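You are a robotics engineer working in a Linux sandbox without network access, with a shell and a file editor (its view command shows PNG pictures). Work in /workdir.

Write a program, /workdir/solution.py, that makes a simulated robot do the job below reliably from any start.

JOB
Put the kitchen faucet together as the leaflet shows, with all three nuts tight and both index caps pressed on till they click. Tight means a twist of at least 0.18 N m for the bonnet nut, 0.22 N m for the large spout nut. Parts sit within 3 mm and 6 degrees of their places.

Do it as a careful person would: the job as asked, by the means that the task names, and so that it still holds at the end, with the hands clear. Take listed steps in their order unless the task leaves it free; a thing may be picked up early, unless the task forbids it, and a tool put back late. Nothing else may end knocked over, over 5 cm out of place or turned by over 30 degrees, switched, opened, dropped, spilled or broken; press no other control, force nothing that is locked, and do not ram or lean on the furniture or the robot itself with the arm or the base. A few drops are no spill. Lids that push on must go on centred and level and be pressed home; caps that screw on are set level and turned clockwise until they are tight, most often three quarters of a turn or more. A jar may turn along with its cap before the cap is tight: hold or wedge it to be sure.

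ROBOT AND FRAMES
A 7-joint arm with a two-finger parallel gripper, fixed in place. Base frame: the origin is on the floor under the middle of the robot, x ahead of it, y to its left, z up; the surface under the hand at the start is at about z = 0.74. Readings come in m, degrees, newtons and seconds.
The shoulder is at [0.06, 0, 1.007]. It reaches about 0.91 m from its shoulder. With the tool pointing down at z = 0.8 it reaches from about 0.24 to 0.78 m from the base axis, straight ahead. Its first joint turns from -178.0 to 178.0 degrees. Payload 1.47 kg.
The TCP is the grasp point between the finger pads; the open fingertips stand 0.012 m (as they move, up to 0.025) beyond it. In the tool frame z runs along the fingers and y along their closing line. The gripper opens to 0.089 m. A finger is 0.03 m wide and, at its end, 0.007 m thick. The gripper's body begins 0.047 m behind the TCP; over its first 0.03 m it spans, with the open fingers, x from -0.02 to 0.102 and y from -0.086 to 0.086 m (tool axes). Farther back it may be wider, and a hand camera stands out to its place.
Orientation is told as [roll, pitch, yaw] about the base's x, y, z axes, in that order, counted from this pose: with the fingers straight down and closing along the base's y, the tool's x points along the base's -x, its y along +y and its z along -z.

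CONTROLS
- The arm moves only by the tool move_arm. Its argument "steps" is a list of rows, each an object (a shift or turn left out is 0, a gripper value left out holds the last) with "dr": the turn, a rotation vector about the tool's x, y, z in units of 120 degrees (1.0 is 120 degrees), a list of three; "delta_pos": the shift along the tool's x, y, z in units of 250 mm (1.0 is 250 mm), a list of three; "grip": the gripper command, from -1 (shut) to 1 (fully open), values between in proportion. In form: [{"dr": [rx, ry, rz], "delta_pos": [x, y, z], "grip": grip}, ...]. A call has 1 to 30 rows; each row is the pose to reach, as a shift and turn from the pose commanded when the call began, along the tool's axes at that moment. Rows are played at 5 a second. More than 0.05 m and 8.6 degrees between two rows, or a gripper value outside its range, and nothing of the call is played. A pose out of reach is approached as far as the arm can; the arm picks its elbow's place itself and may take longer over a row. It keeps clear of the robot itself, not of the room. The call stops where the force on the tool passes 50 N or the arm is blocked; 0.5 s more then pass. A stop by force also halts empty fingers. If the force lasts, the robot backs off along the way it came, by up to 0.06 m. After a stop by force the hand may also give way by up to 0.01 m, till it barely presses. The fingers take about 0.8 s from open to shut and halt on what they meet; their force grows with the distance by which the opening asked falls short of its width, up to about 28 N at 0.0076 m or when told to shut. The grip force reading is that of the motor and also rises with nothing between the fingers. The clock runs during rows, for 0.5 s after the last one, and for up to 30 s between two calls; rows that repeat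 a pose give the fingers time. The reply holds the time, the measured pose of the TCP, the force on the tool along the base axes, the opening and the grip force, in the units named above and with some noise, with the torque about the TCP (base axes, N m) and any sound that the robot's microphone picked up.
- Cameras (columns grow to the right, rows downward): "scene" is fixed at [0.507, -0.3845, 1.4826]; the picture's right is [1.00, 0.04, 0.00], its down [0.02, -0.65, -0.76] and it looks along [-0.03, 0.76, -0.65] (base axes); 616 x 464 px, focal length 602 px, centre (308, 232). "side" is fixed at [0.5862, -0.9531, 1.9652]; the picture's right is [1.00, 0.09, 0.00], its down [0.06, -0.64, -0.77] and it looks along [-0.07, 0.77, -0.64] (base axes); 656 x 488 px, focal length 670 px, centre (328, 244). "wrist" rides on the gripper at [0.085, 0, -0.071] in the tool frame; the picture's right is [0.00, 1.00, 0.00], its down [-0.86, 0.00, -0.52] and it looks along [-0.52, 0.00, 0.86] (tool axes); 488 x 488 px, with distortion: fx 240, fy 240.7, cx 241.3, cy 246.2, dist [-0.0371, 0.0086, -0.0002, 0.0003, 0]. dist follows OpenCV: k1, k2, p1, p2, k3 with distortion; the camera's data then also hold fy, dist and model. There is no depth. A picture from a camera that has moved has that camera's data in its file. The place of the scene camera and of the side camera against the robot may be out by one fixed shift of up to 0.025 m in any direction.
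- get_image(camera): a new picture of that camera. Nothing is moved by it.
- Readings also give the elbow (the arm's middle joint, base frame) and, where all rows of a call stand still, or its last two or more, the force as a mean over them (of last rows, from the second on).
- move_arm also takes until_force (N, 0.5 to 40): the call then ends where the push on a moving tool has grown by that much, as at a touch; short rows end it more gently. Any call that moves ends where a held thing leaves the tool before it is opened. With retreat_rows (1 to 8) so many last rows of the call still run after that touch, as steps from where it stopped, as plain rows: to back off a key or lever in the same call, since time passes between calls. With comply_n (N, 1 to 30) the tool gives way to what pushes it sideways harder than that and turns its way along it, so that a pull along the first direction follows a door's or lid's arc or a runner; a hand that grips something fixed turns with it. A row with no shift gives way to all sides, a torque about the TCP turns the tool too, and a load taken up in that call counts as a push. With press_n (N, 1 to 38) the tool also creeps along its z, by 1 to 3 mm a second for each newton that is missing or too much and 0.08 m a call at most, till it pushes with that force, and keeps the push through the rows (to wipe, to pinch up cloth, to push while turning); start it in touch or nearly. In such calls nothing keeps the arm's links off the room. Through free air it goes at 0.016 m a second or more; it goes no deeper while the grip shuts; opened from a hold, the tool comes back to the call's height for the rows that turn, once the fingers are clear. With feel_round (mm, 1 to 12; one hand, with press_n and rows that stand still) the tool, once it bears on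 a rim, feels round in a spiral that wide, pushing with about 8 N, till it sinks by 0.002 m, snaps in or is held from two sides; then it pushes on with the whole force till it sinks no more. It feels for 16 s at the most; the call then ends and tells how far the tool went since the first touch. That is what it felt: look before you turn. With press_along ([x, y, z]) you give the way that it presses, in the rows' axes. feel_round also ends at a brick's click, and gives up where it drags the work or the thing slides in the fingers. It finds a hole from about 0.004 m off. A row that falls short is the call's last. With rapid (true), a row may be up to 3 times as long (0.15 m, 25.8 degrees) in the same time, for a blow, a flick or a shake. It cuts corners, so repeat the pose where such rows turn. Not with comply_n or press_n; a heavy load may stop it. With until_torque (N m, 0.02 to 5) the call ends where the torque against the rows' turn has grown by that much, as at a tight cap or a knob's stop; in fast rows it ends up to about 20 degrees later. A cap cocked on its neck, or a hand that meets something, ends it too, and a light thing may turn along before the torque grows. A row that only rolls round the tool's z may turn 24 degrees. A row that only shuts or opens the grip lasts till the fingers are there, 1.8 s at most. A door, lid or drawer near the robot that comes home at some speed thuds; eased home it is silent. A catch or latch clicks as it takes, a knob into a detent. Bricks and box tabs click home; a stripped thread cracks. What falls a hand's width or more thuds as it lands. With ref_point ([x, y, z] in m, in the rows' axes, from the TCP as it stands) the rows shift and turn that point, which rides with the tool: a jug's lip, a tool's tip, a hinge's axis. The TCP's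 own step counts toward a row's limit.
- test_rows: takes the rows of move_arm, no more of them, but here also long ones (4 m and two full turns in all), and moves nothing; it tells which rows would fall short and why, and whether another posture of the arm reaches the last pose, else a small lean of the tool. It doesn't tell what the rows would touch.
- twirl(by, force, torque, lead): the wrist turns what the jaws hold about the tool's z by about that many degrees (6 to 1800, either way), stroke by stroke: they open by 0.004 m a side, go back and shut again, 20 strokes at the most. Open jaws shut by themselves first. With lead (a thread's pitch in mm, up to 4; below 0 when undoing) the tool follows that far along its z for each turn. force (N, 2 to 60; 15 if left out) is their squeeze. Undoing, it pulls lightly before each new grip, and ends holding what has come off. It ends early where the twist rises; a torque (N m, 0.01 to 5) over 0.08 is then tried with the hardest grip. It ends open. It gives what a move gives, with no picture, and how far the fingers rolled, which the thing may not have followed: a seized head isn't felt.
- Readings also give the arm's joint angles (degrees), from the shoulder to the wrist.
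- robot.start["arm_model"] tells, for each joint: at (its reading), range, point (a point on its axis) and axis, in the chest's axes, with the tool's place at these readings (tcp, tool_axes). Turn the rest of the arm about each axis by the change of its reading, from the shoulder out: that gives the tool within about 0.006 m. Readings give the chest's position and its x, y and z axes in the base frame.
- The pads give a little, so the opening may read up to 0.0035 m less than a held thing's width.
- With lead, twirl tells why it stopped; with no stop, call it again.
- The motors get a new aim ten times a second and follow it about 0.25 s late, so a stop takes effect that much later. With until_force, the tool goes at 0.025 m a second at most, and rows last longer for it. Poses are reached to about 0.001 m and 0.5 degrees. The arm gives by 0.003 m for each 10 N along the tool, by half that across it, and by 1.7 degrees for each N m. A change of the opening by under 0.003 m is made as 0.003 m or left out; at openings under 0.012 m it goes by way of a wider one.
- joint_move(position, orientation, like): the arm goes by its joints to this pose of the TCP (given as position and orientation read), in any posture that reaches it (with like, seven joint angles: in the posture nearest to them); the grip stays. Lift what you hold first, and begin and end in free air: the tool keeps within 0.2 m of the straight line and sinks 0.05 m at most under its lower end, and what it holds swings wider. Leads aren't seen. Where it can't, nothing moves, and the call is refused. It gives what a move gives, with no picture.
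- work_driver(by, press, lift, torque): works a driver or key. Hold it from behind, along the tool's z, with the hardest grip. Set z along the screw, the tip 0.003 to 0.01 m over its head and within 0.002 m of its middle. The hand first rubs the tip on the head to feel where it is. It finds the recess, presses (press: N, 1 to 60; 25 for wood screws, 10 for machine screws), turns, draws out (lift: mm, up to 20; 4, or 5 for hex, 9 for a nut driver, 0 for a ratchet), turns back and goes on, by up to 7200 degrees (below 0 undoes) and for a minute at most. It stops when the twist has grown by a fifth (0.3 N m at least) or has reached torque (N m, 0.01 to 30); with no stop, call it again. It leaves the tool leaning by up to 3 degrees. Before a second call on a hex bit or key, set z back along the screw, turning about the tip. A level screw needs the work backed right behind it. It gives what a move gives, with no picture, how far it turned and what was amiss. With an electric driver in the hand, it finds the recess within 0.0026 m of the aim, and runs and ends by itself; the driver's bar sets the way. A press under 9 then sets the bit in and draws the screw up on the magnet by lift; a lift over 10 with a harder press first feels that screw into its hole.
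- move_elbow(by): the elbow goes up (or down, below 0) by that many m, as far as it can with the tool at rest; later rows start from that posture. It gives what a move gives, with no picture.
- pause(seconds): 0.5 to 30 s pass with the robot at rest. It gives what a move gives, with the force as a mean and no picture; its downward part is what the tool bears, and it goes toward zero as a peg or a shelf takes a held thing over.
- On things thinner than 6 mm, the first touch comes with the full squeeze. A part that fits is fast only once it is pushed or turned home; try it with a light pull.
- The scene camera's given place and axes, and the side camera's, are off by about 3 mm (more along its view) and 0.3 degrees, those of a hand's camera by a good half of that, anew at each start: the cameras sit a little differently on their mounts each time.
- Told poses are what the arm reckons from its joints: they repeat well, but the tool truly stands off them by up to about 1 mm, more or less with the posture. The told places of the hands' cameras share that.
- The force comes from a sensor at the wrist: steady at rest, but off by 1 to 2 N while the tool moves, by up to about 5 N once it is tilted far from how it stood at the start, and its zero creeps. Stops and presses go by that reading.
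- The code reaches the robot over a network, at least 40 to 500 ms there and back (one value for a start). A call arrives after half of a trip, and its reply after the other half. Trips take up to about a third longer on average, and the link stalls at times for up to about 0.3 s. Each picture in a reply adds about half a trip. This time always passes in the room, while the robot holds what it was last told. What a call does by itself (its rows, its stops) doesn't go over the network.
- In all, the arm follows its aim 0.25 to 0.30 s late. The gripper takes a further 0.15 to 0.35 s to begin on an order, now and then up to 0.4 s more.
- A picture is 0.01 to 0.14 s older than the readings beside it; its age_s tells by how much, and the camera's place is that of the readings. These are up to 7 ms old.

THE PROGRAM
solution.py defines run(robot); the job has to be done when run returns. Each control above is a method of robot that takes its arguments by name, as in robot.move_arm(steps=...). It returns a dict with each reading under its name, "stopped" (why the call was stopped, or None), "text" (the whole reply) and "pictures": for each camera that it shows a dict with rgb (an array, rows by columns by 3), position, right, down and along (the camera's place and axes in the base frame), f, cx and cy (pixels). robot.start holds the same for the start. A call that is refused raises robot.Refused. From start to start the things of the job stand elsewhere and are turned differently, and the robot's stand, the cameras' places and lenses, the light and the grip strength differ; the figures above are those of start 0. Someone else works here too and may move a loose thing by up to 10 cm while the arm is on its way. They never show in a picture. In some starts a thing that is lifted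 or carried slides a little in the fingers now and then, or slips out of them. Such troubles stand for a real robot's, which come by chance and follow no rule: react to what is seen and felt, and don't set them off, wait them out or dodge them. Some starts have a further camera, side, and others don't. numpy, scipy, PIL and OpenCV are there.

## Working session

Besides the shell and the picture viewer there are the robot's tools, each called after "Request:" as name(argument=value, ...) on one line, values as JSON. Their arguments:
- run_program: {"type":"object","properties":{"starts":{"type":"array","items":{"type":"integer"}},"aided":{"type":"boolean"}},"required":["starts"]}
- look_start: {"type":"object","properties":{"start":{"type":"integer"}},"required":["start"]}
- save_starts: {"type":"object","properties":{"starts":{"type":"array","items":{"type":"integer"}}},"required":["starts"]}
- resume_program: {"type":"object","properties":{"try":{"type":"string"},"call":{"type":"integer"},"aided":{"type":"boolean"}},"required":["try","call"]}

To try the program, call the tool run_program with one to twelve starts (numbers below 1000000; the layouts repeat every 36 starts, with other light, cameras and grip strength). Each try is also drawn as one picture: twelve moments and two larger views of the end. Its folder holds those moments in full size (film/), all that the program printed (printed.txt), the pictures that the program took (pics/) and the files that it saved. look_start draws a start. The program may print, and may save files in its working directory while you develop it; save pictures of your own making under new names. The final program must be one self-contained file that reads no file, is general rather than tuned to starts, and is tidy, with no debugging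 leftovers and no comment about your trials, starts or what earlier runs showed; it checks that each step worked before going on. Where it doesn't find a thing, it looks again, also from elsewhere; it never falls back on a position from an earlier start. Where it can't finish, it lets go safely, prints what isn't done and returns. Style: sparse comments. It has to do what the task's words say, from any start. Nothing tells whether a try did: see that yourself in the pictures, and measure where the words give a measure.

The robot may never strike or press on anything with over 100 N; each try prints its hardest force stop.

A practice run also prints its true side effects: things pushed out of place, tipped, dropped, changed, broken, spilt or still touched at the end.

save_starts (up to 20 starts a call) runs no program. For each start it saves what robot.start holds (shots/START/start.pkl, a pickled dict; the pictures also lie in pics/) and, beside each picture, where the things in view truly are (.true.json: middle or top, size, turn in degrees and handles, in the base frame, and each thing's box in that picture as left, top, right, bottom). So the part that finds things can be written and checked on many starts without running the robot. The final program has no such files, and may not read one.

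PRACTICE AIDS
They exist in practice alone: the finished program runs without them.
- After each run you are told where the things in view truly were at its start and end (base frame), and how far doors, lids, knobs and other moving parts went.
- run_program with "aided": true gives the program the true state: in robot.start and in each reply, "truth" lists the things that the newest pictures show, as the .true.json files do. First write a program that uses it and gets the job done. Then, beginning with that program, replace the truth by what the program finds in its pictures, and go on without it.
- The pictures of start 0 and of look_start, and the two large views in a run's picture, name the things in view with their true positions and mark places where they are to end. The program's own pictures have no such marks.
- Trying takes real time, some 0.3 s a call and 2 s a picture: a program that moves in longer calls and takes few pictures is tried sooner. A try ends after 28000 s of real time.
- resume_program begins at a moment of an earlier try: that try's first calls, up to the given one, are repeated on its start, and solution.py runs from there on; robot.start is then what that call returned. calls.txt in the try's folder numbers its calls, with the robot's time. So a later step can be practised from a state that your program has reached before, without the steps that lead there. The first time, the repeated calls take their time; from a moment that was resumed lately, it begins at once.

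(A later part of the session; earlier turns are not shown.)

View /workdir/tmp/a.png

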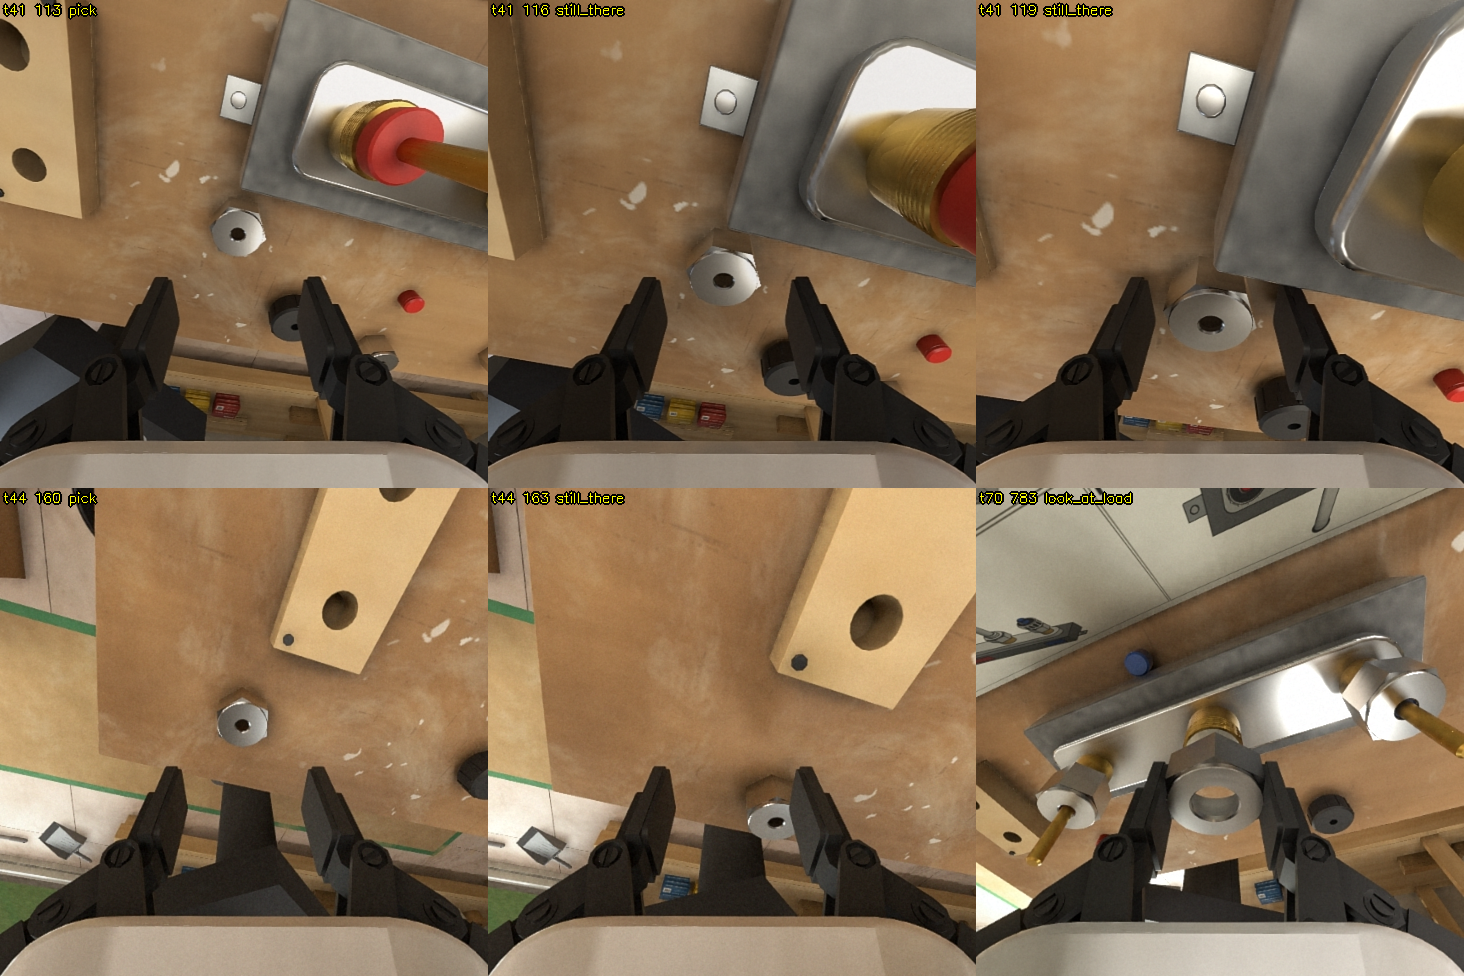

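```bash
cd /workdir && wc -l src/*.py && cat src/a_base.py src/b_shapes.py
```

```text
   85 src/a_base.py
  173 src/b_shapes.py
  192 src/c_vision.py
  154 src/d_space.py
   73 src/e_arm.py
  193 src/f_bench.py
  262 src/g_plan.py
  491 src/h_job.py
 1623 total
"""Assembles the kitchen faucet: cartridges, bushing, nuts, knobs, caps, spout."""
import copy
import functools
import itertools

import cv2
import numpy as np
from scipy.ndimage import map_coordinates, maximum_filter
from scipy.optimize import least_squares
from scipy.spatial.transform import Rotation

UP = np.array([0.0, 0.0, 1.0])
TOOL_AT_ZERO = np.diag([-1.0, 1.0, -1.0])
SHOULDER = np.array([0.06, 0.0, 1.007])
OPEN = 0.089


class Failed(Exception):
    """A step didn't work; it may be tried again."""


def unit(v):
    return v / np.linalg.norm(v, axis=-1, keepdims=True)


def spin(axis, degrees):
    return Rotation.from_rotvec(np.multiply.outer(degrees, axis), degrees=True).as_matrix()


def heading(v):
    return np.degrees(np.arctan2(v[..., 1], v[..., 0]))


def wrap(degrees, period=360):
    return (degrees + period / 2) % period - period / 2


def lean(axis):
    return np.degrees(np.arccos(np.clip(axis[2], -1, 1)))


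def ring(radius, z=0.0, n=36):
    a = np.arange(n) * 2 * np.pi / n
    return np.c_[radius * np.cos(a), radius * np.sin(a), np.full(n, z)]


def hand_axes(azimuth, tilt):
    """Tool axes with the camera toward the azimuth and the fingers tilted the same way."""
    return spin(UP, azimuth) @ np.diag([1.0, -1.0, -1.0]) @ spin([0, 1, 0], tilt)


def tip_reach(width):
    """How far the fingertips stand beyond the TCP."""
    return np.sqrt(0.055 ** 2 - (width / 2 - 0.009) ** 2) - 0.030


class Frame:
    def __init__(self, p, R=np.eye(3)):
        self.p, self.R = np.array(p, float), np.array(R, float)

    def out(self, points):
        return np.asarray(points) @ self.R.T + self.p

    def into(self, points):
        return (np.asarray(points) - self.p) @ self.R

    def __matmul__(self, other):
        return Frame(self.out(other.p), self.R @ other.R)

    def inverse(self):
        return Frame(-self.p @ self.R, self.R.T)

    def shifted(self, by):
        return Frame(self.p + by, self.R)

    def turned(self, rotation, about):
        return Frame(about + rotation @ (self.p - about), rotation @ self.R)

    @property
    def axis(self):
        return self.R[:, 2]

    @property
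    def yaw(self):
        return heading(self.R[:, 0])


# ---------------------------------------------------------------- shapes
# outline(eye) gives the edges seen from a point, as points and steps along them.

def line(a, b, spacing):
    a, b = np.array(a, float), np.array(b, float)
    n = int(np.linalg.norm(b - a) / spacing) + 1
    return np.c_[a + np.outer((np.arange(n) + 0.5) / n, b - a), np.tile((b - a) / n, (n, 1))]


def circle(radius, z):
    n = int(np.clip(radius * 2200, 14, 42))
    points = ring(radius, z, n)
    return np.c_[points, np.cross(UP, points) * 2 * np.pi / n]


class Turned:
    """A part built of layers (top, radius) about its z axis, with its middle at the origin."""

    def __init__(self, name, colour, layers, band, holes=(0, 0), hexagon=False, side_lean=90):
        self.name, self.colour, self.hexagon, self.side_lean = name, colour, hexagon, side_lean
        self.hue = colour if colour in ('red', 'blue') else 'metal'
        self.height = layers[-1][0]
        self.levels = np.array([0] + [top for top, _ in layers]) - self.height / 2
        self.radii = np.array([radius for _, radius in layers])
        self.radius = self.radii.max() * (1.155 if hexagon else 1)
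        self.band, self.band_level = band, self.levels[band:band + 2].mean() * (self.hue != 'metal')
        rims = [circle(r, z) for r, z in zip(holes, self.levels[[0, -1]]) if r]
        for k, radius in enumerate(self.radii):
            for z, beyond in ((self.levels[k], k - 1), (self.levels[k + 1], k + 1)):
                if hexagon and k == 0:
                    corners = ring(self.radius, z, 12)[1::2]
                    rims += [line(a, b, 0.004) for a, b in zip(corners, np.roll(corners, 1, 0))]
                elif not 0 <= beyond < len(layers) or self.radii[beyond] < radius - 0.0005:
                    rims.append(circle(radius, z))
        self.rims = np.concatenate(rims)

    def contains(self, points):
        layer = np.searchsorted(self.levels, points[..., 2])
        out = np.hypot(points[..., 0], points[..., 1])
        if self.hexagon:
            out = np.where(layer == 1, (points @ ring(1, 0, 6).T).max(-1), out)
        return out < np.r_[0, self.radii - 0.0002, 0][layer]

    def shown(self, points, eye):
        steps = np.array([1, 2, 4, 7, 11, 16, 22, 29, 37, 46])[:, None] * 0.001
        return ~self.contains(points[:, None] + unit(eye - points)[:, None] * steps).any(1)

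    def outline(self, eye):
        edges, away = [self.rims], np.hypot(*eye[:2])
        for k, radius in enumerate(self.radii):
            if self.hexagon and k == 0:
                feet = ring(self.radius, 0, 12)[1::2]
            elif away > radius:
                feet = spin(UP, heading(eye) + np.degrees(np.arccos(radius / away)) * np.array([1, -1]))[:, :, 0] * radius
            else:
                continue
            edges += [line(foot + UP * self.levels[k], foot + UP * self.levels[k + 1], 0.004) for foot in feet]
        edges = np.concatenate(edges)
        return edges[self.shown(edges[:, :3], eye)]

    def skin(self, eye):
        """Visible points on the surfaces that bear the part's colour."""
        k = self.band
        radius, low, high = self.radii[k], self.levels[k], self.levels[k + 1]
        if self.colour == 'metal':
            points = [ring(0.93 * radius, -self.height / 2, 12), ring(0.8 * radius, self.height / 2, 12)]
        else:
            points = [ring(0.75 * radius, self.height / 2 if self.radii[-1] > 0.75 * radius else high, 12),
                      ring(0.85 * radius, low, 12), ring(radius, (low + high) / 2, 12)]
        points = np.concatenate(points)
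        return points[self.shown(points, eye)]

    def solids(self, frame):
        middles, halves = (self.levels[1:] + self.levels[:-1]) / 2, np.diff(self.levels) / 2
        return [Solid(frame @ Frame(UP * z), r * self.radius / self.radii.max(), h)
                for z, r, h in zip(middles, self.radii, halves)]

    def balls(self):
        scale = self.radius / self.radii.max()
        return np.concatenate([np.c_[ring(r * scale - 0.002, z, 8), np.full(8, 0.003)]
                               for k, r in enumerate(self.radii) for z in self.levels[k:k + 2] + [0.002, -0.002]])

    def drop(self, R):
        """Height of the middle over the lowest point."""
        return -(self.rims[:, :3] @ R[2]).min()


class Block:
    """A box with its origin in the middle of its top."""

    def __init__(self, length, width, height, holes=()):
        self.half, self.holes = np.array([length, width, height]) / 2, holes

    def outline(self, eye):
        corners = np.array([[1, 1, 0], [-1, 1, 0], [-1, -1, 0], [1, -1, 0]]) * self.half
        edges = [line(a, b, 0.007) for a, b in zip(corners, np.roll(corners, 1, 0))]
        return np.concatenate(edges + [circle(r, 0) + [x, y, 0, 0, 0, 0] for x, y, r in self.holes])

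    def solids(self, frame):
        return [Solid(frame @ Frame(-UP * self.half[2]), *self.half)]


class Deck:
    """The faucet's base: origin on top of the middle port, x toward COLD, y toward the back."""
    ports = {'hot': (-0.1016, 0.0141, 0.010), 'middle': (0.0, 0.018, 0.0139), 'cold': (0.1016, 0.0141, 0.010)}
    height = 0.078

    def outline(self, eye):
        return np.concatenate([circle(r, 0) + [x, 0, 0, 0, 0, 0] for x, *radii in self.ports.values() for r in radii])

    def solids(self, frame):
        base = [Solid(frame @ Frame([0, 0, -0.0605]), 0.15, 0.045, 0.0175),
                Solid(frame @ Frame([0, 0, -0.04]), 0.13, 0.028, 0.006),
                Solid(frame @ Frame([0, 0, -0.076]), 0.172, 0.011, 0.003)]
        return base + [Solid(frame @ Frame([x, 0, -0.02]), r, 0.02) for x, r, _ in self.ports.values()]


class Leaflet:
    """The leaning card: origin on the table in the middle of its lower edge."""
    half_width, length, slope = 0.21, 0.318, 57.0

    def outline(self, eye):
        top = spin([1, 0, 0], self.slope) @ [0, self.length, 0]
        side = np.array([self.half_width, 0, 0])
        return np.concatenate([line(-side, side, 0.012), line(top - side, top + side, 0.012),
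                               line(side, top + side, 0.008), line(-side, top - side, 0.008)])

    def solids(self, frame):
        sheet = frame @ Frame([0, 0, 0], spin([1, 0, 0], self.slope))
        return [Solid(sheet @ Frame([0, self.length / 2, 0]), self.half_width, self.length / 2, 0.003),
                Solid(frame @ Frame([0, 0.095, 0]), self.half_width, 0.095, 0.002)]


class Spout:
    """The gooseneck: origin under its flange, z up the riser, nozzle toward -y."""
    name, tube, bend, riser, foot, flange = 'spout', 0.0099, 0.055, 0.1175, 0.034, 0.015

    def __init__(self):
        arc = np.linspace(0, np.pi, 22)[1:]
        self.spine = np.r_[np.outer(np.linspace(0.008, self.riser, 15), UP),
                           np.c_[0 * arc, self.bend * (np.cos(arc) - 1), self.riser + self.bend * np.sin(arc)],
                           np.c_[np.zeros(4), np.full(4, -2 * self.bend), self.riser - 0.008 * np.arange(1, 5)]]

    def outline(self, eye):
        steps = np.gradient(self.spine, axis=0)
        out = unit(np.cross(steps, self.spine - eye)) * self.tube
        rim = circle(self.flange, 0.003)
        return np.r_[np.c_[self.spine + out, steps], np.c_[self.spine - out, steps], rim[rim[:, :2] @ eye[:2] > -0.0005]]

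    def solids(self, frame):
        knots = self.spine[[0, 14, 18, 22, 25, 28, 32, 35, 39]]
        return [Solid(frame @ Frame((a + b) / 2, spin([1, 0, 0], np.degrees(np.arctan2(a[1] - b[1], b[2] - a[2])))),
                      self.tube + 0.002 * (a[2] > 0.1), np.linalg.norm(b - a) / 2 + 0.004) for a, b in zip(knots, knots[1:])]

    def balls(self):
        return np.r_[np.c_[self.spine[::2], np.full(20, 0.013)], [[0, 0, 0.004, 0.016], [0, 0, -0.025, 0.011]]]


CARTRIDGE = [(0.027, 0.0088), (0.0355, 0.0129), (0.074, 0.004)]
CAP = [(0.0125, 0.0096), (0.014, 0.0083)]
HOT_CARTRIDGE = Turned('hot cartridge', 'red', CARTRIDGE, 1, side_lean=81)
COLD_CARTRIDGE = Turned('cold cartridge', 'blue', CARTRIDGE, 1, side_lean=81)
BUSHING = Turned('bushing', 'white', [(0.022, 0.013), (0.032, 0.0169)], 1, (0.0102, 0.0102), side_lean=80)
BONNET_NUT = Turned('bonnet nut', 'metal', [(0.0215, 0.0185), (0.024, 0.0184)], 0, (0.0145, 0.0051), True)
LARGE_NUT = Turned('large nut', 'metal', [(0.0195, 0.0225), (0.022, 0.0223)], 0, (0.0185, 0.0112), True)
KNOB = Turned('knob', 'black', [(0.0215, 0.0218), (0.024, 0.021)], 0, (0.0041, 0.0041))
HOT_CAP = Turned('hot cap', 'red', CAP, 0, (0.004, 0))
COLD_CAP = Turned('cold cap', 'blue', CAP, 0, (0.004, 0))
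DECK, LEAFLET, SPOUT = Deck(), Leaflet(), Spout()
SPOUT_STAND = Block(0.07, 0.07, 0.038, [(0.028, 0.028, 0.003), (-0.028, -0.028, 0.003)])
RACK = Block(0.06, 0.12, 0.025, [(0, 0.03, 0.01), (0, -0.03, 0.01)])
```

```bash
cd /workdir && cat src/c_vision.py src/d_space.py
```

```text
# ---------------------------------------------------------------- pictures

class View:
    def __init__(self, picture, tool=None, width=OPEN):
        self.told = Frame(picture['position'], Rotation.from_matrix(
            np.c_[picture['right'], picture['down'], picture['along']]).as_matrix())
        self.camera = self.told
        self.focal = np.array([picture['f'], picture.get('fy', picture['f'])])
        self.centre = np.array([picture['cx'], picture['cy']])
        self.lens = picture.get('dist', np.zeros(5))
        self.image = cv2.GaussianBlur(picture['rgb'].astype('f4'), (0, 0), 0.7)
        self.slope = np.stack([cv2.Sobel(self.image, -1, 1, 0), cv2.Sobel(self.image, -1, 0, 1)], -1) / 8
        self.clear = np.zeros(self.image.shape[:2], np.uint8)
        self.clear[4:-4, 4:-4] = 1
        if tool is not None:
            self.hide_hand(tool, width)

    def hide_hand(self, tool, width):
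        self.clear[404:] = 0
        sections = [(0.0155, 0.008, 0), (0.0155, 0.014, 0.016), (0.019, 0.028, 0.045), (0.019, 0.048, 0.08)]
        for side in (1, -1):
            corners = np.array([[x * half, side * (width / 2 + y), tip_reach(width) - back]
                                for half, thick, back in sections for x in (1, -1) for y in (-0.0008, thick)])
            self.hide(tool.out(corners))

    def hide(self, points):
        points = points[self.camera.into(points)[:, 2] > 0.01]
        if len(points) > 2:
            cv2.fillConvexPoly(self.clear, cv2.convexHull(self.pixels(points).clip(-3000, 3000).astype('i4')), 0)

    def correct(self, mount):
        self.camera = self.told @ mount

    def pixels(self, points):
        q = self.camera.into(points)
        depth = np.maximum(q[..., 2], 1e-3)
        x, y = q[..., 0] / depth, q[..., 1] / depth
        r = np.minimum(x * x + y * y, 3.0)
        k1, k2, p1, p2, k3 = self.lens
        gain = 1 + r * (k1 + r * (k2 + r * k3))
        return np.stack([x * gain + 2 * p1 * x * y + p2 * (r + 2 * x * x),
                         y * gain + p1 * (r + 2 * y * y) + 2 * p2 * x * y], -1) * self.focal + self.centre

    def at(self, layer, pixels):
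        columns = np.rint(pixels[..., 0]).clip(0, layer.shape[1] - 1).astype(int)
        rows = np.rint(pixels[..., 1]).clip(0, layer.shape[0] - 1).astype(int)
        return layer[rows, columns]

    def sees(self, points):
        return self.at(self.clear, self.pixels(points)) > 0

    def edges(self, shape, frame):
        """The shape's visible edge points: own coordinates, pixels, normals and lengths in the picture."""
        edges = shape.outline(frame.into(self.camera.p))
        edges = edges[self.sees(frame.out(edges[:, :3]))]
        pixels = self.pixels(frame.out(edges[:, :3]))
        steps = (self.pixels(frame.out(edges[:, :3] + edges[:, 3:] / 10)) - pixels) * 10
        lengths = np.linalg.norm(steps, axis=1) + 1e-9
        return edges[:, :3], pixels, steps[:, ::-1] * [1, -1] / lengths[:, None], lengths

    def edginess(self, pixels, normals):
        slope = self.at(self.slope, pixels)
        across = slope[..., 0] * normals[:, :1] + slope[..., 1] * normals[:, 1:]
        along = slope[..., 1] * normals[:, :1] - slope[..., 0] * normals[:, 1:]
        return np.tanh(np.maximum(np.linalg.norm(across, axis=-1) - np.linalg.norm(along, axis=-1), 0) / 15)

    def snap(self, pixels, normals, reach):
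        """Where the nearest strong edge crosses each normal, and how much to trust it."""
        offsets = np.arange(-reach - 0.5, reach + 0.6, 0.25)
        grid = (pixels[:, None] + normals[:, None] * offsets[:, None]).astype('f4')
        profile = cv2.remap(self.image, grid[..., 0], grid[..., 1], cv2.INTER_LINEAR)
        change, offsets = np.linalg.norm(profile[:, 4:] - profile[:, :-4], axis=2), offsets[2:-2]
        best = (np.sqrt(change) * np.exp(-0.3 * (offsets / reach) ** 2)).argmax(1)
        peak = change[np.arange(len(best)), best]
        mass = np.maximum(change - 0.7 * peak[:, None], 0) * (np.abs(offsets - offsets[best, None]) < 1.3)
        found = pixels + normals * ((mass @ offsets) / (mass.sum(1) + 1e-9))[:, None]
        return found, np.clip((peak - 5) / 20, 0, 1)


def nudged(frame, step):
    return Frame(frame.p + step[:3], Rotation.from_rotvec(step[3:]).as_matrix() @ frame.R)


def edge_misfit(shape, frame, views, reach):
    """Matches the outline to the pictures; the result gives the misses for any nearby frame."""
    matches = []
    for view in views:
        points, pixels, normals, lengths = view.edges(shape, frame)
        if len(points):
            found, trust = view.snap(pixels, normals, reach)
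            matches.append((view, points, found, normals * (trust * np.sqrt(np.minimum(lengths / 2, 1)))[:, None]))
    return lambda trial: np.concatenate([[]] + [((view.pixels(trial.out(points)) - found) * normals).sum(1)
                                                for view, points, found, normals in matches])


def refine(shape, frame, views, freedom, reaches=(3, 2, 1.5)):
    """Fits the outline; freedom holds the shifts and turns allowed, each row of its likely size."""
    freedom, total = np.array(freedom), np.zeros(len(freedom))
    start = frame
    for reach in reaches:
        misfit = edge_misfit(shape, frame, views, reach)
        misses = misfit(frame)
        slopes = np.array([misfit(nudged(frame, row / 100)) - misses for row in freedom]).T * 100
        step = np.zeros(len(freedom))
        for _ in range(4):
            weights = 1 / (1 + ((misses + slopes @ step) / (0.3 * reach)) ** 2)
            normal = slopes.T @ (slopes * weights[:, None]) + np.eye(len(freedom))
            step = -np.linalg.solve(normal, slopes.T @ (misses * weights) + total)
        total += step
        frame = nudged(start, total @ freedom)
    return frame


def agreement(shape, frame, views, shifts=np.zeros((1, 3))):
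    """The share of the outline that lies on edges in the pictures, for each shift of the shape."""
    found, whole = np.zeros(len(shifts)), 1e-9
    for view in views:
        points, pixels, normals, lengths = view.edges(shape, frame)
        if len(points) > 8:
            middle = frame.out(points.mean(0))
            moves = view.pixels(middle + shifts) - view.pixels(middle)
            found += view.edginess(pixels + moves[:, None], normals) @ lengths
            whole += lengths.sum()
    return found / whole


def grid(half, step):
    ticks = np.arange(-half, half + step / 2, step)
    return np.array([(x, y, 0) for y in ticks for x in ticks])


def search(shape, frames, views, half, step):
    """The best of the frames, each slid about on the level."""
    shifts = grid(half, step)
    scores = np.array([agreement(shape, frame, views, shifts) for frame in frames])
    k, j = np.unravel_index(scores.argmax(), scores.shape)
    return frames[k].shifted(shifts[j])


def freedoms(x=0.0, y=0.0, z=0.0, roll=0.0, pitch=0.0, yaw=0.0):
    sizes = np.r_[x, y, z, np.radians([roll, pitch, yaw])]
    return np.diag(sizes)[sizes > 0]


def brass_triples(view, level):
    """Likely places of three brass ports in a row on a grey base, the best first."""
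    log = np.log(cv2.GaussianBlur(view.image, (0, 0), 0.7) + 8)
    redness, yellowness = log[..., 0] - log[..., 1], log[..., 1] - log[..., 2]
    step = 0.004
    ticks = np.arange(-1, 1, step)
    x, y = np.meshgrid(ticks, ticks)

    def from_above(layer, z):
        pixels = view.pixels(np.stack([x, y, np.full_like(x, z)], -1)).astype('f4')
        return cv2.GaussianBlur(cv2.remap(layer, pixels[..., 0], pixels[..., 1], cv2.INTER_LINEAR), (0, 0), 1.5)

    def sample(layer, points):
        return map_coordinates(layer, np.moveaxis((points[..., ::-1] + 1) / step, -1, 0), order=1)

    brass = from_above(np.clip(yellowness - 2 * np.maximum(redness - 0.3, 0), 0, 1.2), level - 0.015)
    brass -= cv2.GaussianBlur(brass, (0, 0), 7)
    grey = from_above(np.clip(0.6 - np.hypot(redness, yellowness), 0, 1), level - 0.038)
    yaws = np.arange(0, 180, 2)
    along = spin(UP, yaws)[:, None, :2, 0]
    triples = []
    for row, column in np.argwhere((brass == maximum_filter(brass, 7)) & (brass > 0.08)):
        middle = ticks[[column, row]]
        scores = (sample(brass, middle + along * np.c_[[x for x, _, _ in DECK.ports.values()]]).min(1)
                  * sample(grey, middle + along * np.c_[[-0.06, -0.045, 0.045, 0.06]]).mean(1))
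        triples.append((scores.max(), Frame(np.r_[middle, level], spin(UP, yaws[scores.argmax()]))))
    return sorted(triples, key=lambda triple: -triple[0])


def calibrate(deck, views, mount):
    """Fits the ports and the hand camera's seat on its mount together."""
    sizes = np.r_[0.02, 0.02, 0.01, 0.1, [0.002] * 3, [0.004] * 3]
    start, step = deck, np.r_[np.zeros(4), mount.p, Rotation.from_matrix(mount.R).as_rotvec()] / sizes

    def apply(step):
        change = step * sizes
        seat = nudged(Frame(np.zeros(3)), change[4:])
        for view in views:
            view.correct(seat)
        return nudged(start, np.r_[change[:3], 0, 0, change[3]]), seat

    for reach in (5, 4, 3, 2, 1.5, 1.5):
        misfit = edge_misfit(DECK, apply(step)[0], views, reach)
        step = least_squares(lambda s: np.r_[misfit(apply(s)[0]), s / 2], step, loss='soft_l1',
                             f_scale=0.25 * reach, max_nfev=8).x
    return apply(step)


# ---------------------------------------------------------------- free space
# A hand pose for planning is (x, y, z, azimuth, tilt); the closing line stays level.

def pose_of(point, azimuth, tilt):
    radial = heading(point - SHOULDER)
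    return np.r_[point, radial + wrap(azimuth - radial), tilt]


def tool_at(pose):
    return Frame(pose[:3], hand_axes(pose[3], pose[4]))


def pose_near(tool):
    ahead = np.cross(UP, tool.R[:, 1])
    return pose_of(tool.p, heading(ahead), np.degrees(np.arctan2(tool.axis @ ahead, -tool.axis[2])))


def moved(pose, by):
    return pose + np.r_[by, 0, 0]


def between(a, b, step=0.008, angle=3.0):
    span = max(np.linalg.norm((b - a)[:3]) / step, np.abs(b - a)[3:].sum() / angle)
    return np.linspace(a, b, int(span) + 2)


def hand_balls(width):
    """The gripper, its camera and the flange as rows of x, y, z, radius."""
    tip, half = tip_reach(width), width / 2
    side = [(x, half + 0.0035, tip - z, 0.0038) for x in (-0.0117, -0.004, 0.004, 0.0117) for z in (0.0035, 0.011)]
    side += [(x, half + 0.007, tip - z, 0.007) for x in (-0.0085, 0, 0.0085) for z in (0.022, 0.035)]
    side += [(0, share * half + y, tip - z, 0.016) for share, y, z in ((1, 0.014, 0.05), (0.95, 0.025, 0.066), (0.8, 0.034, 0.082))]
    side += [(0, 0.033, -0.066, 0.022), (0, 0.011, -0.066, 0.022), (0, 0.025, -0.095, 0.031), (0, 0.018, -0.125, 0.04),
             (0, 0.045, -0.17, 0.013)]
    side += [(-0.044, 0.006, z, 0.014) for z in (-0.086, -0.103, -0.12)]
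    side += [(x, 0.007, z, 0.009) for x, z in ((0.0825, -0.08), (0.0935, -0.0735), (0.099, -0.083), (0.088, -0.09))]
    middle = [(0, 0, -0.165, 0.052), (0, 0, -0.205, 0.05), (0, 0, -0.25, 0.058), (0.068, 0, -0.098, 0.01), (0.05, 0, -0.11, 0.01)]
    return np.r_[side, np.array(side) * [1, -1, 1, 1], middle]


def elbow_and_wrist(poses):
    """Where the arm's joints lie with the elbow up, and how far the wrist is from the shoulder."""
    upper, fore = 0.2976, 0.3511
    along = hand_axes(poses[:, 3], poses[:, 4])[:, :, 2]
    flange = poses[:, :3] - 0.247 * along
    inward = SHOULDER - flange
    wrist = flange + 0.076 * unit(inward - (inward * along).sum(1)[:, None] * along)
    stretch = np.linalg.norm(wrist - SHOULDER, axis=1)[:, None]
    out = (wrist - SHOULDER) / stretch
    ahead = (stretch ** 2 + upper ** 2 - fore ** 2) / (2 * stretch)
    rise = np.sqrt(np.maximum(upper ** 2 - ahead ** 2, 0))
    return SHOULDER + ahead * out + rise * unit(UP - out[:, 2:] * out), wrist, stretch[:, 0]


def within_reach(poses, spare):
    """Whether the arm takes the poses neither stretched out nor with a straight or flipped wrist."""
    elbow, wrist, stretch = elbow_and_wrist(poses)
    fingers, forearm = hand_axes(poses[:, 3], poses[:, 4])[:, :, 2], unit(wrist - elbow)
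    side = unit(np.cross(UP, wrist - SHOULDER))
    under = unit(np.cross(side, forearm) - 0.227 * forearm)
    down, aside = (fingers * under).sum(1), np.abs((fingers * side).sum(1))
    bent = (np.hypot(down, aside) > 0.2 + 0.08 * spare) & (down > (0.15 * spare - 0.55) * aside)
    swing = np.abs(poses[:, 3] - heading(poses[:, :3] - SHOULDER))
    return bent & (swing < 171 - 0.6 * np.abs(poses[:, 4]) - 4 * spare) & (stretch > 0.22) & (stretch < 0.647 - 0.002 * spare)


class Solid:
    """A box, or with two half sizes a cylinder, about the origin of a frame."""

    def __init__(self, frame, *half):
        self.frame, self.half = frame, np.array(half)
        self.top = self.corners()[:, 2].max()

    def distance(self, points):
        q = np.abs(self.frame.into(points))
        if len(self.half) == 2:
            q = np.stack([np.hypot(q[..., 0], q[..., 1]), q[..., 2]], -1)
        q -= self.half
        return np.linalg.norm(np.maximum(q, 0), axis=-1) + np.minimum(q.max(-1), 0)

    def corners(self):
        if len(self.half) == 2:
            return self.frame.out(np.r_[ring(*self.half, 12), -ring(*self.half, 12)])
        return self.frame.out(list(itertools.product((1, -1), repeat=3)) * self.half)


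class Space:
    """Room for the hand at one opening, with what it carries, among solids."""

    def __init__(self, solids, width, load=None, floor=-1.0):
        self.solids, self.floor = solids, floor
        self.balls = hand_balls(width) if load is None else np.r_[hand_balls(width), load]

    def clearance(self, poses, spare=1):
        """The least gap at each pose, up to 0.03; -1 where the arm can't take the pose."""
        poses = np.atleast_2d(poses)
        axes = hand_axes(poses[:, 3], poses[:, 4])
        hand = poses[:, None, :3] + self.balls[:, :3] @ axes.transpose(0, 2, 1)
        elbow, wrist, _ = elbow_and_wrist(poses)
        forearm = wrist[:, None] + np.c_[[0, 0.2, 0.4]] * (elbow - wrist)[:, None]
        centres, radii = np.concatenate([hand, forearm], 1), np.r_[self.balls[:, 3], 0.068, 0.06, 0.06]
        lows = centres[..., 2] - radii
        gaps = np.where(within_reach(poses, spare) & (lows.min(1) > self.floor), 0.03, -1.0)
        for solid in self.solids:
            near = (gaps > -1) & (lows.min(1) < solid.top + 0.03)
            if near.any():
                low = lows[near].min(0) < solid.top + 0.03
                gaps[near] = np.minimum(gaps[near], (solid.distance(centres[near][:, low]) - radii[low]).min(1))
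        return gaps

    def lowest(self, pose):
        return (tool_at(pose).out(self.balls[:, :3])[:, 2] - self.balls[:, 3]).min()

    def least(self, *poses):
        """The least gap along straight moves through the poses."""
        return self.clearance(np.concatenate([between(a, b) for a, b in zip(poses, poses[1:])])).min()

    def route(self, start, goal, rng, margin=0.018):
        """Poses to pass on the way to the goal, found by growing a tree from each end."""
        ends, weights = np.array([start, goal]), np.array([1, 1, 1, 0.002, 0.003])
        allowed = np.clip(self.clearance(ends, 0) - 0.002, -0.005, margin)

        def free(a, b):
            poses = between(a, b, 0.015, 5.0)
            away = np.linalg.norm((poses[:, None] - ends) * weights, axis=2)
            needed = np.minimum((allowed + 0.15 * away).min(1), margin)
            return ((self.clearance(poses, 0) >= needed) | (away.min(1) < 0.008)).all()

        if free(start, goal):
            return [goal]
        trees = [[[start]], [[goal]]]
        for attempt in range(900):
            point = start[:3] + rng.uniform(-0.1, 1.1) * (goal - start)[:3] + rng.normal(0, 0.03 + attempt / 4000, 3)
            point[2] = rng.uniform(ends[:, 2].min(), min(ends[:, 2].max() + 0.04 + attempt / 400, 1.2))
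            turn = start[3:] + rng.uniform(0, 1, 2) * (goal - start)[3:] + rng.normal(0, min(attempt / 4, 30), 2)
            via = np.r_[point, turn[0], np.clip(turn[1], -50, 62)]
            if self.clearance(via)[0] < margin:
                continue
            grown = []
            for tree in trees:
                nearest = min(tree, key=lambda path: np.linalg.norm((path[-1] - via) * weights))
                if free(nearest[-1], via):
                    tree.append(nearest + [via])
                    grown.append(tree[-1])
            if len(grown) == 2:
                rest, path = grown[0][1:] + grown[1][-2::-1], [start]
                while rest:
                    k = next((k for k in range(len(rest) - 1, 0, -1) if free(path[-1], rest[k])), 0)
                    path.append(rest[k])
                    rest = rest[k + 1:]
                return path[1:]
        raise Failed('no free way for the hand')
```

```bash
cd /workdir && cat src/e_arm.py src/f_bench.py
```

```text
# ---------------------------------------------------------------- the arm

class Arm:
    def __init__(self, robot):
        self.robot, self.sounds = robot, []
        self.note(robot.start)

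    def note(self, reply):
        turn = Rotation.from_euler('xyz', reply['orientation'], degrees=True).as_matrix()
        self.tool = Frame(reply['position'], turn @ TOOL_AT_ZERO)
        self.force, self.torque = np.array(reply['force']), np.array(reply['ft_torque'])
        self.width, self.joints = reply['width'], np.array(reply['joint angles'])
        self.elbow, self.stopped, self.text = np.array(reply['elbow']), reply['stopped'], reply['text']
        self.sounds += [row for row in self.text.splitlines() if row.startswith('heard')]

    @property
    def pose(self):
        return pose_near(self.tool)

    def play(self, frames, **options):
        """Passes through tool frames until they are done or the arm is stopped."""
        for first in range(0, len(frames), 30):
            rows = []
            for frame in frames[first:first + 30]:
                step = self.tool.inverse() @ frame
                rows.append({'delta_pos': (step.p / 0.25).tolist(),
                             'dr': (Rotation.from_matrix(step.R).as_rotvec(degrees=True) / 120).tolist()})
            self.note(self.robot.move_arm(steps=rows, **options))
            if self.stopped or 'out of reach' in self.text:
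                break

    def glide(self, goal, step=0.02, **options):
        """Goes straight to a tool frame."""
        shift = goal.p - self.tool.p
        turn = Rotation.from_matrix(goal.R @ self.tool.R.T).as_rotvec(degrees=True)
        n = int(max(np.linalg.norm(shift) / step, np.linalg.norm(turn) / 6)) + 1
        frames = [Frame(self.tool.p + shift * k / n, spin(turn, k / n) @ self.tool.R) for k in range(1, n + 1)]
        self.play(frames + frames[-1:], **options)

    def follow(self, path):
        for goal in path:
            self.play([tool_at(pose) for pose in between(self.pose, goal, 0.04, 7.0)[1:]])
            if self.stopped:
                raise Failed(f'the arm was stopped: {self.stopped}')
            if np.linalg.norm(self.tool.p - goal[:3]) > 0.006 or np.abs(self.pose - goal)[3:].max() > 3:
                raise Failed('the arm fell short')

    def grip(self, width):
        self.note(self.robot.move_arm(steps=[{'grip': float(np.clip(2 * width / OPEN - 1, -1, 1))}]))

    def press(self, force, rows=10, **options):
        down = (-UP @ self.tool.R).tolist()
        self.note(self.robot.move_arm(steps=[{}] * rows, press_n=force, press_along=down, **options))

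    def rest(self):
        self.note(self.robot.pause(seconds=0.5))

    def raise_elbow(self):
        sag = elbow_and_wrist(self.pose[None])[0][0, 2] - self.elbow[2]
        if sag > 0.02:
            self.note(self.robot.move_elbow(by=float(sag)))

    def unwind(self, pose):
        tool = tool_at(pose)
        radial = heading(tool.p - SHOULDER)
        angles = Rotation.from_matrix(tool.R @ TOOL_AT_ZERO).as_euler('xyz', degrees=True)
        like = [float(radial), 0, 0, 110, 0, 80, float(radial - pose[3])]
        self.note(self.robot.joint_move(position=tool.p.tolist(), orientation=angles.tolist(), like=like))

    def picture(self, camera='wrist'):
        return self.robot.get_image(camera=camera)['pictures'][camera]


# ---------------------------------------------------------------- what lies where

class Part:
    def __init__(self, shape, frame, score=0.0):
        self.shape, self.frame, self.score = shape, frame, score
        self.port, self.turned = None, 0.0

    @property
    def loose(self):
        return self.port is None and self.shape is not SPOUT

    @property
    def lying(self):
        return 25 < lean(self.frame.axis) < 155

    @property
    def width(self):
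        return FITS[self.shape].width * (1.155 if self.lying and self.shape.hexagon else 1)


def rest_frames(shape, point, level):
    """The ways a part can rest on a surface: upright, upside down and on its side."""
    rolls = (0, 15, 30, 45) if shape.hexagon else (0,)
    tipped = spin([0, 1, 0], shape.side_lean)
    groups = [[spin(UP, a) for a in rolls], [spin(UP, a) @ spin([0, 1, 0], 180) for a in rolls],
              [spin(UP, a) @ tipped for a in range(0, 360, 15)]]
    return [[Frame(np.r_[point[:2], level + shape.drop(R)], R) for R in group] for group in groups]


class Bench:
    CELL = 0.0025

    def __init__(self, deck, views):
        self.fixtures, self.parts = {DECK: deck}, []
        self.ticks = np.arange(-0.5, 0.5, self.CELL), np.arange(-0.3, 0.28, self.CELL)
        bare = self.cells(0)[30:90:3, 80:320:3].reshape(-1, 3)
        wood = np.log(np.concatenate([view.at(view.image, view.pixels(bare[view.sees(bare)])) for view in views]) + 8)
        self.wood = np.median(wood, axis=0)
        self.wood_tint = np.median(wood[:, :2] - wood[:, 1:], axis=0)

    @property
    def deck(self):
        return self.fixtures[DECK]

    @property
    def level(self):
        return self.deck.p[2] - DECK.height

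    def port(self, name):
        return self.deck.out([DECK.ports[name][0], 0, 0])

    def cells(self, height):
        x, y = np.meshgrid(*self.ticks)
        return self.deck.out(np.stack([x, y, np.full_like(x, height - DECK.height)], -1))

    def solids(self, without=()):
        things = [(shape, frame) for shape, frame in self.fixtures.items()]
        things += [(part.shape, part.frame) for part in self.parts if part not in without and part.frame]
        return [solid for shape, frame in things for solid in shape.solids(frame)]

    def tints(self, pixels):
        """How well pixels match each colour of part, with the table as the white balance."""
        log = np.log(pixels + 8)
        red = log[..., 0] - log[..., 1] - self.wood_tint[0] + 0.28
        yellow = log[..., 1] - log[..., 2] - self.wood_tint[1] + 0.36
        light = log[..., 1] - self.wood[1]
        plain = np.clip((0.46 - np.abs(red + yellow)) / 0.15, 0, 1) * (np.abs(red - yellow) < 0.25)
        return {'red': np.clip((red - yellow - 0.2) / 0.2, 0, 1), 'blue': np.clip((-red - yellow - 0.08) / 0.18, 0, 1),
                'metal': plain, 'white': plain * np.clip(1 + (light + 0.3) / 0.5, 0, 1),
                'black': np.maximum(plain, light < -1.1) * np.clip(-light / 0.3, 0, 1)}

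    def unhidden(self, view):
        """The view without the pixels in which something large may stand before the table."""
        view = copy.copy(view)
        view.clear = view.clear.copy()
        for solid in self.solids([part for part in self.parts if part.loose]):
            view.hide(solid.corners())
        return view

    def sweep(self, shape, views, height, yaws):
        """Frames at which a flat outline best matches the edges at that height, over the whole table."""
        cells, field, seen = self.cells(height), 0, 0
        for view in views:
            pixels = view.pixels(cells).astype('f4')
            image = cv2.remap(view.image, pixels[..., 0], pixels[..., 1], cv2.INTER_LINEAR)
            slant = ((cv2.Sobel(image, -1, 1, 0) + 1j * cv2.Sobel(image, -1, 0, 1)) ** 2).sum(-1) / 64
            mask = cv2.erode(view.at(self.unhidden(view).clear, pixels), np.ones((3, 3)))
            field, seen = field + mask * slant / (np.abs(slant) + 150), seen + mask
        field = field / np.maximum(seen, 2)
        layers = [cv2.GaussianBlur(layer.astype('f4'), (0, 0), 0.8) for layer in (field.real, field.imag)]
        edges, found = shape.outline(UP), []
        half = int(np.linalg.norm(edges[:, :2], axis=1).max() / self.CELL) + 2
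        for yaw in yaws:
            turn = spin(UP, yaw)
            columns, rows = np.rint(edges[:, :3] @ turn.T / self.CELL + half).astype(int).T[:2]
            kernel = np.zeros((2 * half + 1, 2 * half + 1), complex)
            kernel[rows, columns] = -np.exp(2j * np.radians(heading(edges[:, 3:] @ turn.T)))
            score = sum(cv2.filter2D(layer, -1, weights.astype('f4'), borderType=cv2.BORDER_CONSTANT)
                        for layer, weights in zip(layers, (kernel.real, kernel.imag)))
            cell = np.unravel_index(score.argmax(), score.shape)
            found.append((score[cell], Frame(cells[cell], self.deck.R @ turn)))
        return [frame for _, frame in sorted(found, key=lambda pair: -pair[0])[:4]]

    def find_fixtures(self, views):
        """Finds the leaflet, the two wooden blocks and the spout; returns whether all were there."""
        self.fixtures = {DECK: self.deck}
        footprint = Block(2 * LEAFLET.half_width, 0.185, 0)
        guesses = {LEAFLET: lambda: [frame @ Frame([0, -0.0925, 0]) for frame in self.sweep(footprint, views, 0, range(-24, 25))],
                   RACK: lambda: self.sweep(RACK, views, 2 * RACK.half[2], range(0, 180, 5)),
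                   SPOUT_STAND: lambda: self.sweep(SPOUT_STAND, views, 2 * SPOUT_STAND.half[2], range(0, 180, 5))}
        for shape, guess in guesses.items():
            fits = [refine(shape, frame, views, freedoms(0.005, 0.005, yaw=3), (5, 3, 2)) for frame in guess()]
            best = max(fits, key=lambda frame: agreement(shape, frame, views)[0])
            if agreement(shape, best, views)[0] > 0.5:
                self.fixtures[shape] = best
        return len(self.fixtures) == 4

    def find_spout(self, views):
        stand = self.fixtures[SPOUT_STAND]
        turns = [stand @ Frame([0, 0, 0], spin(UP, yaw) @ spin([1, 0, 0], 1.7)) for yaw in np.arange(0, 360, 2.5)]
        frame = max(turns, key=lambda frame: agreement(SPOUT, frame, views)[0])
        frame = refine(SPOUT, frame, views, freedoms(0.0003, 0.0003, 0, 0.3, 0.3, 2))
        return Part(SPOUT, frame, agreement(SPOUT, frame, views)[0])

    def spots(self, views, least=0.22):
        """Places on the table that have a part's colour in most of the views."""
        layers = [(view, self.tints(view.image)) for view in views]
        spots = []
        for height in (0.008, 0.02, 0.031):
            cells = self.cells(height)
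            sums, seen = dict.fromkeys(('red', 'blue', 'metal'), 0), 0
            for view, tints in layers:
                pixels = view.pixels(cells)
                open_ = view.at(view.clear, pixels)
                seen = seen + open_
                for colour in sums:
                    sums[colour] = sums[colour] + open_ * view.at(tints[colour], pixels)
            for colour, total in sums.items():
                share, size = (total / np.maximum(seen, 1)).astype('f4'), 3.6 if colour == 'metal' else 1.8
                peaks = cv2.GaussianBlur(share, (0, 0), size) - cv2.GaussianBlur(share, (0, 0), 12)
                spots += [(peaks[row, column], colour, cells[row, column])
                          for row, column in np.argwhere((peaks == maximum_filter(peaks, 9)) & (peaks > least))]
        kept = []
        for _, colour, point in sorted(spots, key=lambda spot: -spot[0]):
            if all(np.linalg.norm((point - other)[:2]) > 0.016 or colour != shade for shade, other in kept):
                kept.append((colour, point))
        return kept

    def likeness(self, shape, frame, views):
        """How well both the outline and the colour of a part match, from 0 to 1."""
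        matches = [[0.0]]
        for view in views:
            points = frame.out(shape.skin(frame.into(view.camera.p)))
            matches.append(self.tints(view.at(view.image, view.pixels(points[view.sees(points)])))[shape.colour])
        return agreement(shape, frame, views)[0] * min(np.concatenate(matches).mean() / 0.75, 1)

    def settle(self, shape, frame, views):
        """Refits a resting part without lifting it off its surface."""
        turns = shape.hexagon or 20 < lean(frame.axis) < 160
        return refine(shape, frame, views, freedoms(0.004, 0.004, yaw=8 * turns))

    def readings(self, shapes, point, views, ways=3, spread=0.009):
        """Each way that one of the shapes could rest near a point, the most like first."""
        found = []
        for shape in shapes:
            for frames in rest_frames(shape, point, self.level)[:ways]:
                frames = [frame.shifted(-(frame.axis * [1, 1, 0]) * shape.band_level) for frame in frames]
                frame = self.settle(shape, search(shape, frames, views, spread, 0.0018), views)
                doubt = 0.85 if lean(frame.axis) > 20 else 1.0
                found.append(Part(shape, frame, doubt * self.likeness(shape, frame, views)))
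        return sorted(found, key=lambda part: -part.score)

    def find_parts(self, views, shapes):
        """Finds the given loose parts; those not seen are left out."""
        views = [self.unhidden(view) for view in views]
        spots, wanted, found = self.spots(views), list(shapes), []
        for ways, enough in ((2, 0.6), (3, 0.36)):
            readings = []
            for colour, point in spots:
                if all(np.linalg.norm((point - part.frame.p)[:2]) > part.shape.radius + 0.006 for part in found):
                    facing = sorted((view for view in views if view.sees(point)),
                                    key=lambda view: np.linalg.norm(view.camera.p - point))
                    alike = [shape for shape in dict.fromkeys(shapes if ways == 2 else wanted) if shape.hue == colour]
                    readings += self.readings(alike, point, facing[:3], ways)[:1]
            for part in sorted(readings, key=lambda part: -part.score):
                apart = all(np.linalg.norm(part.frame.p - other.frame.p) > 0.8 * (part.shape.radius + other.shape.radius)
                            for other in found)
                if part.score > enough and part.shape in wanted and apart:
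                    wanted.remove(part.shape)
                    found.append(part)
        return found
```

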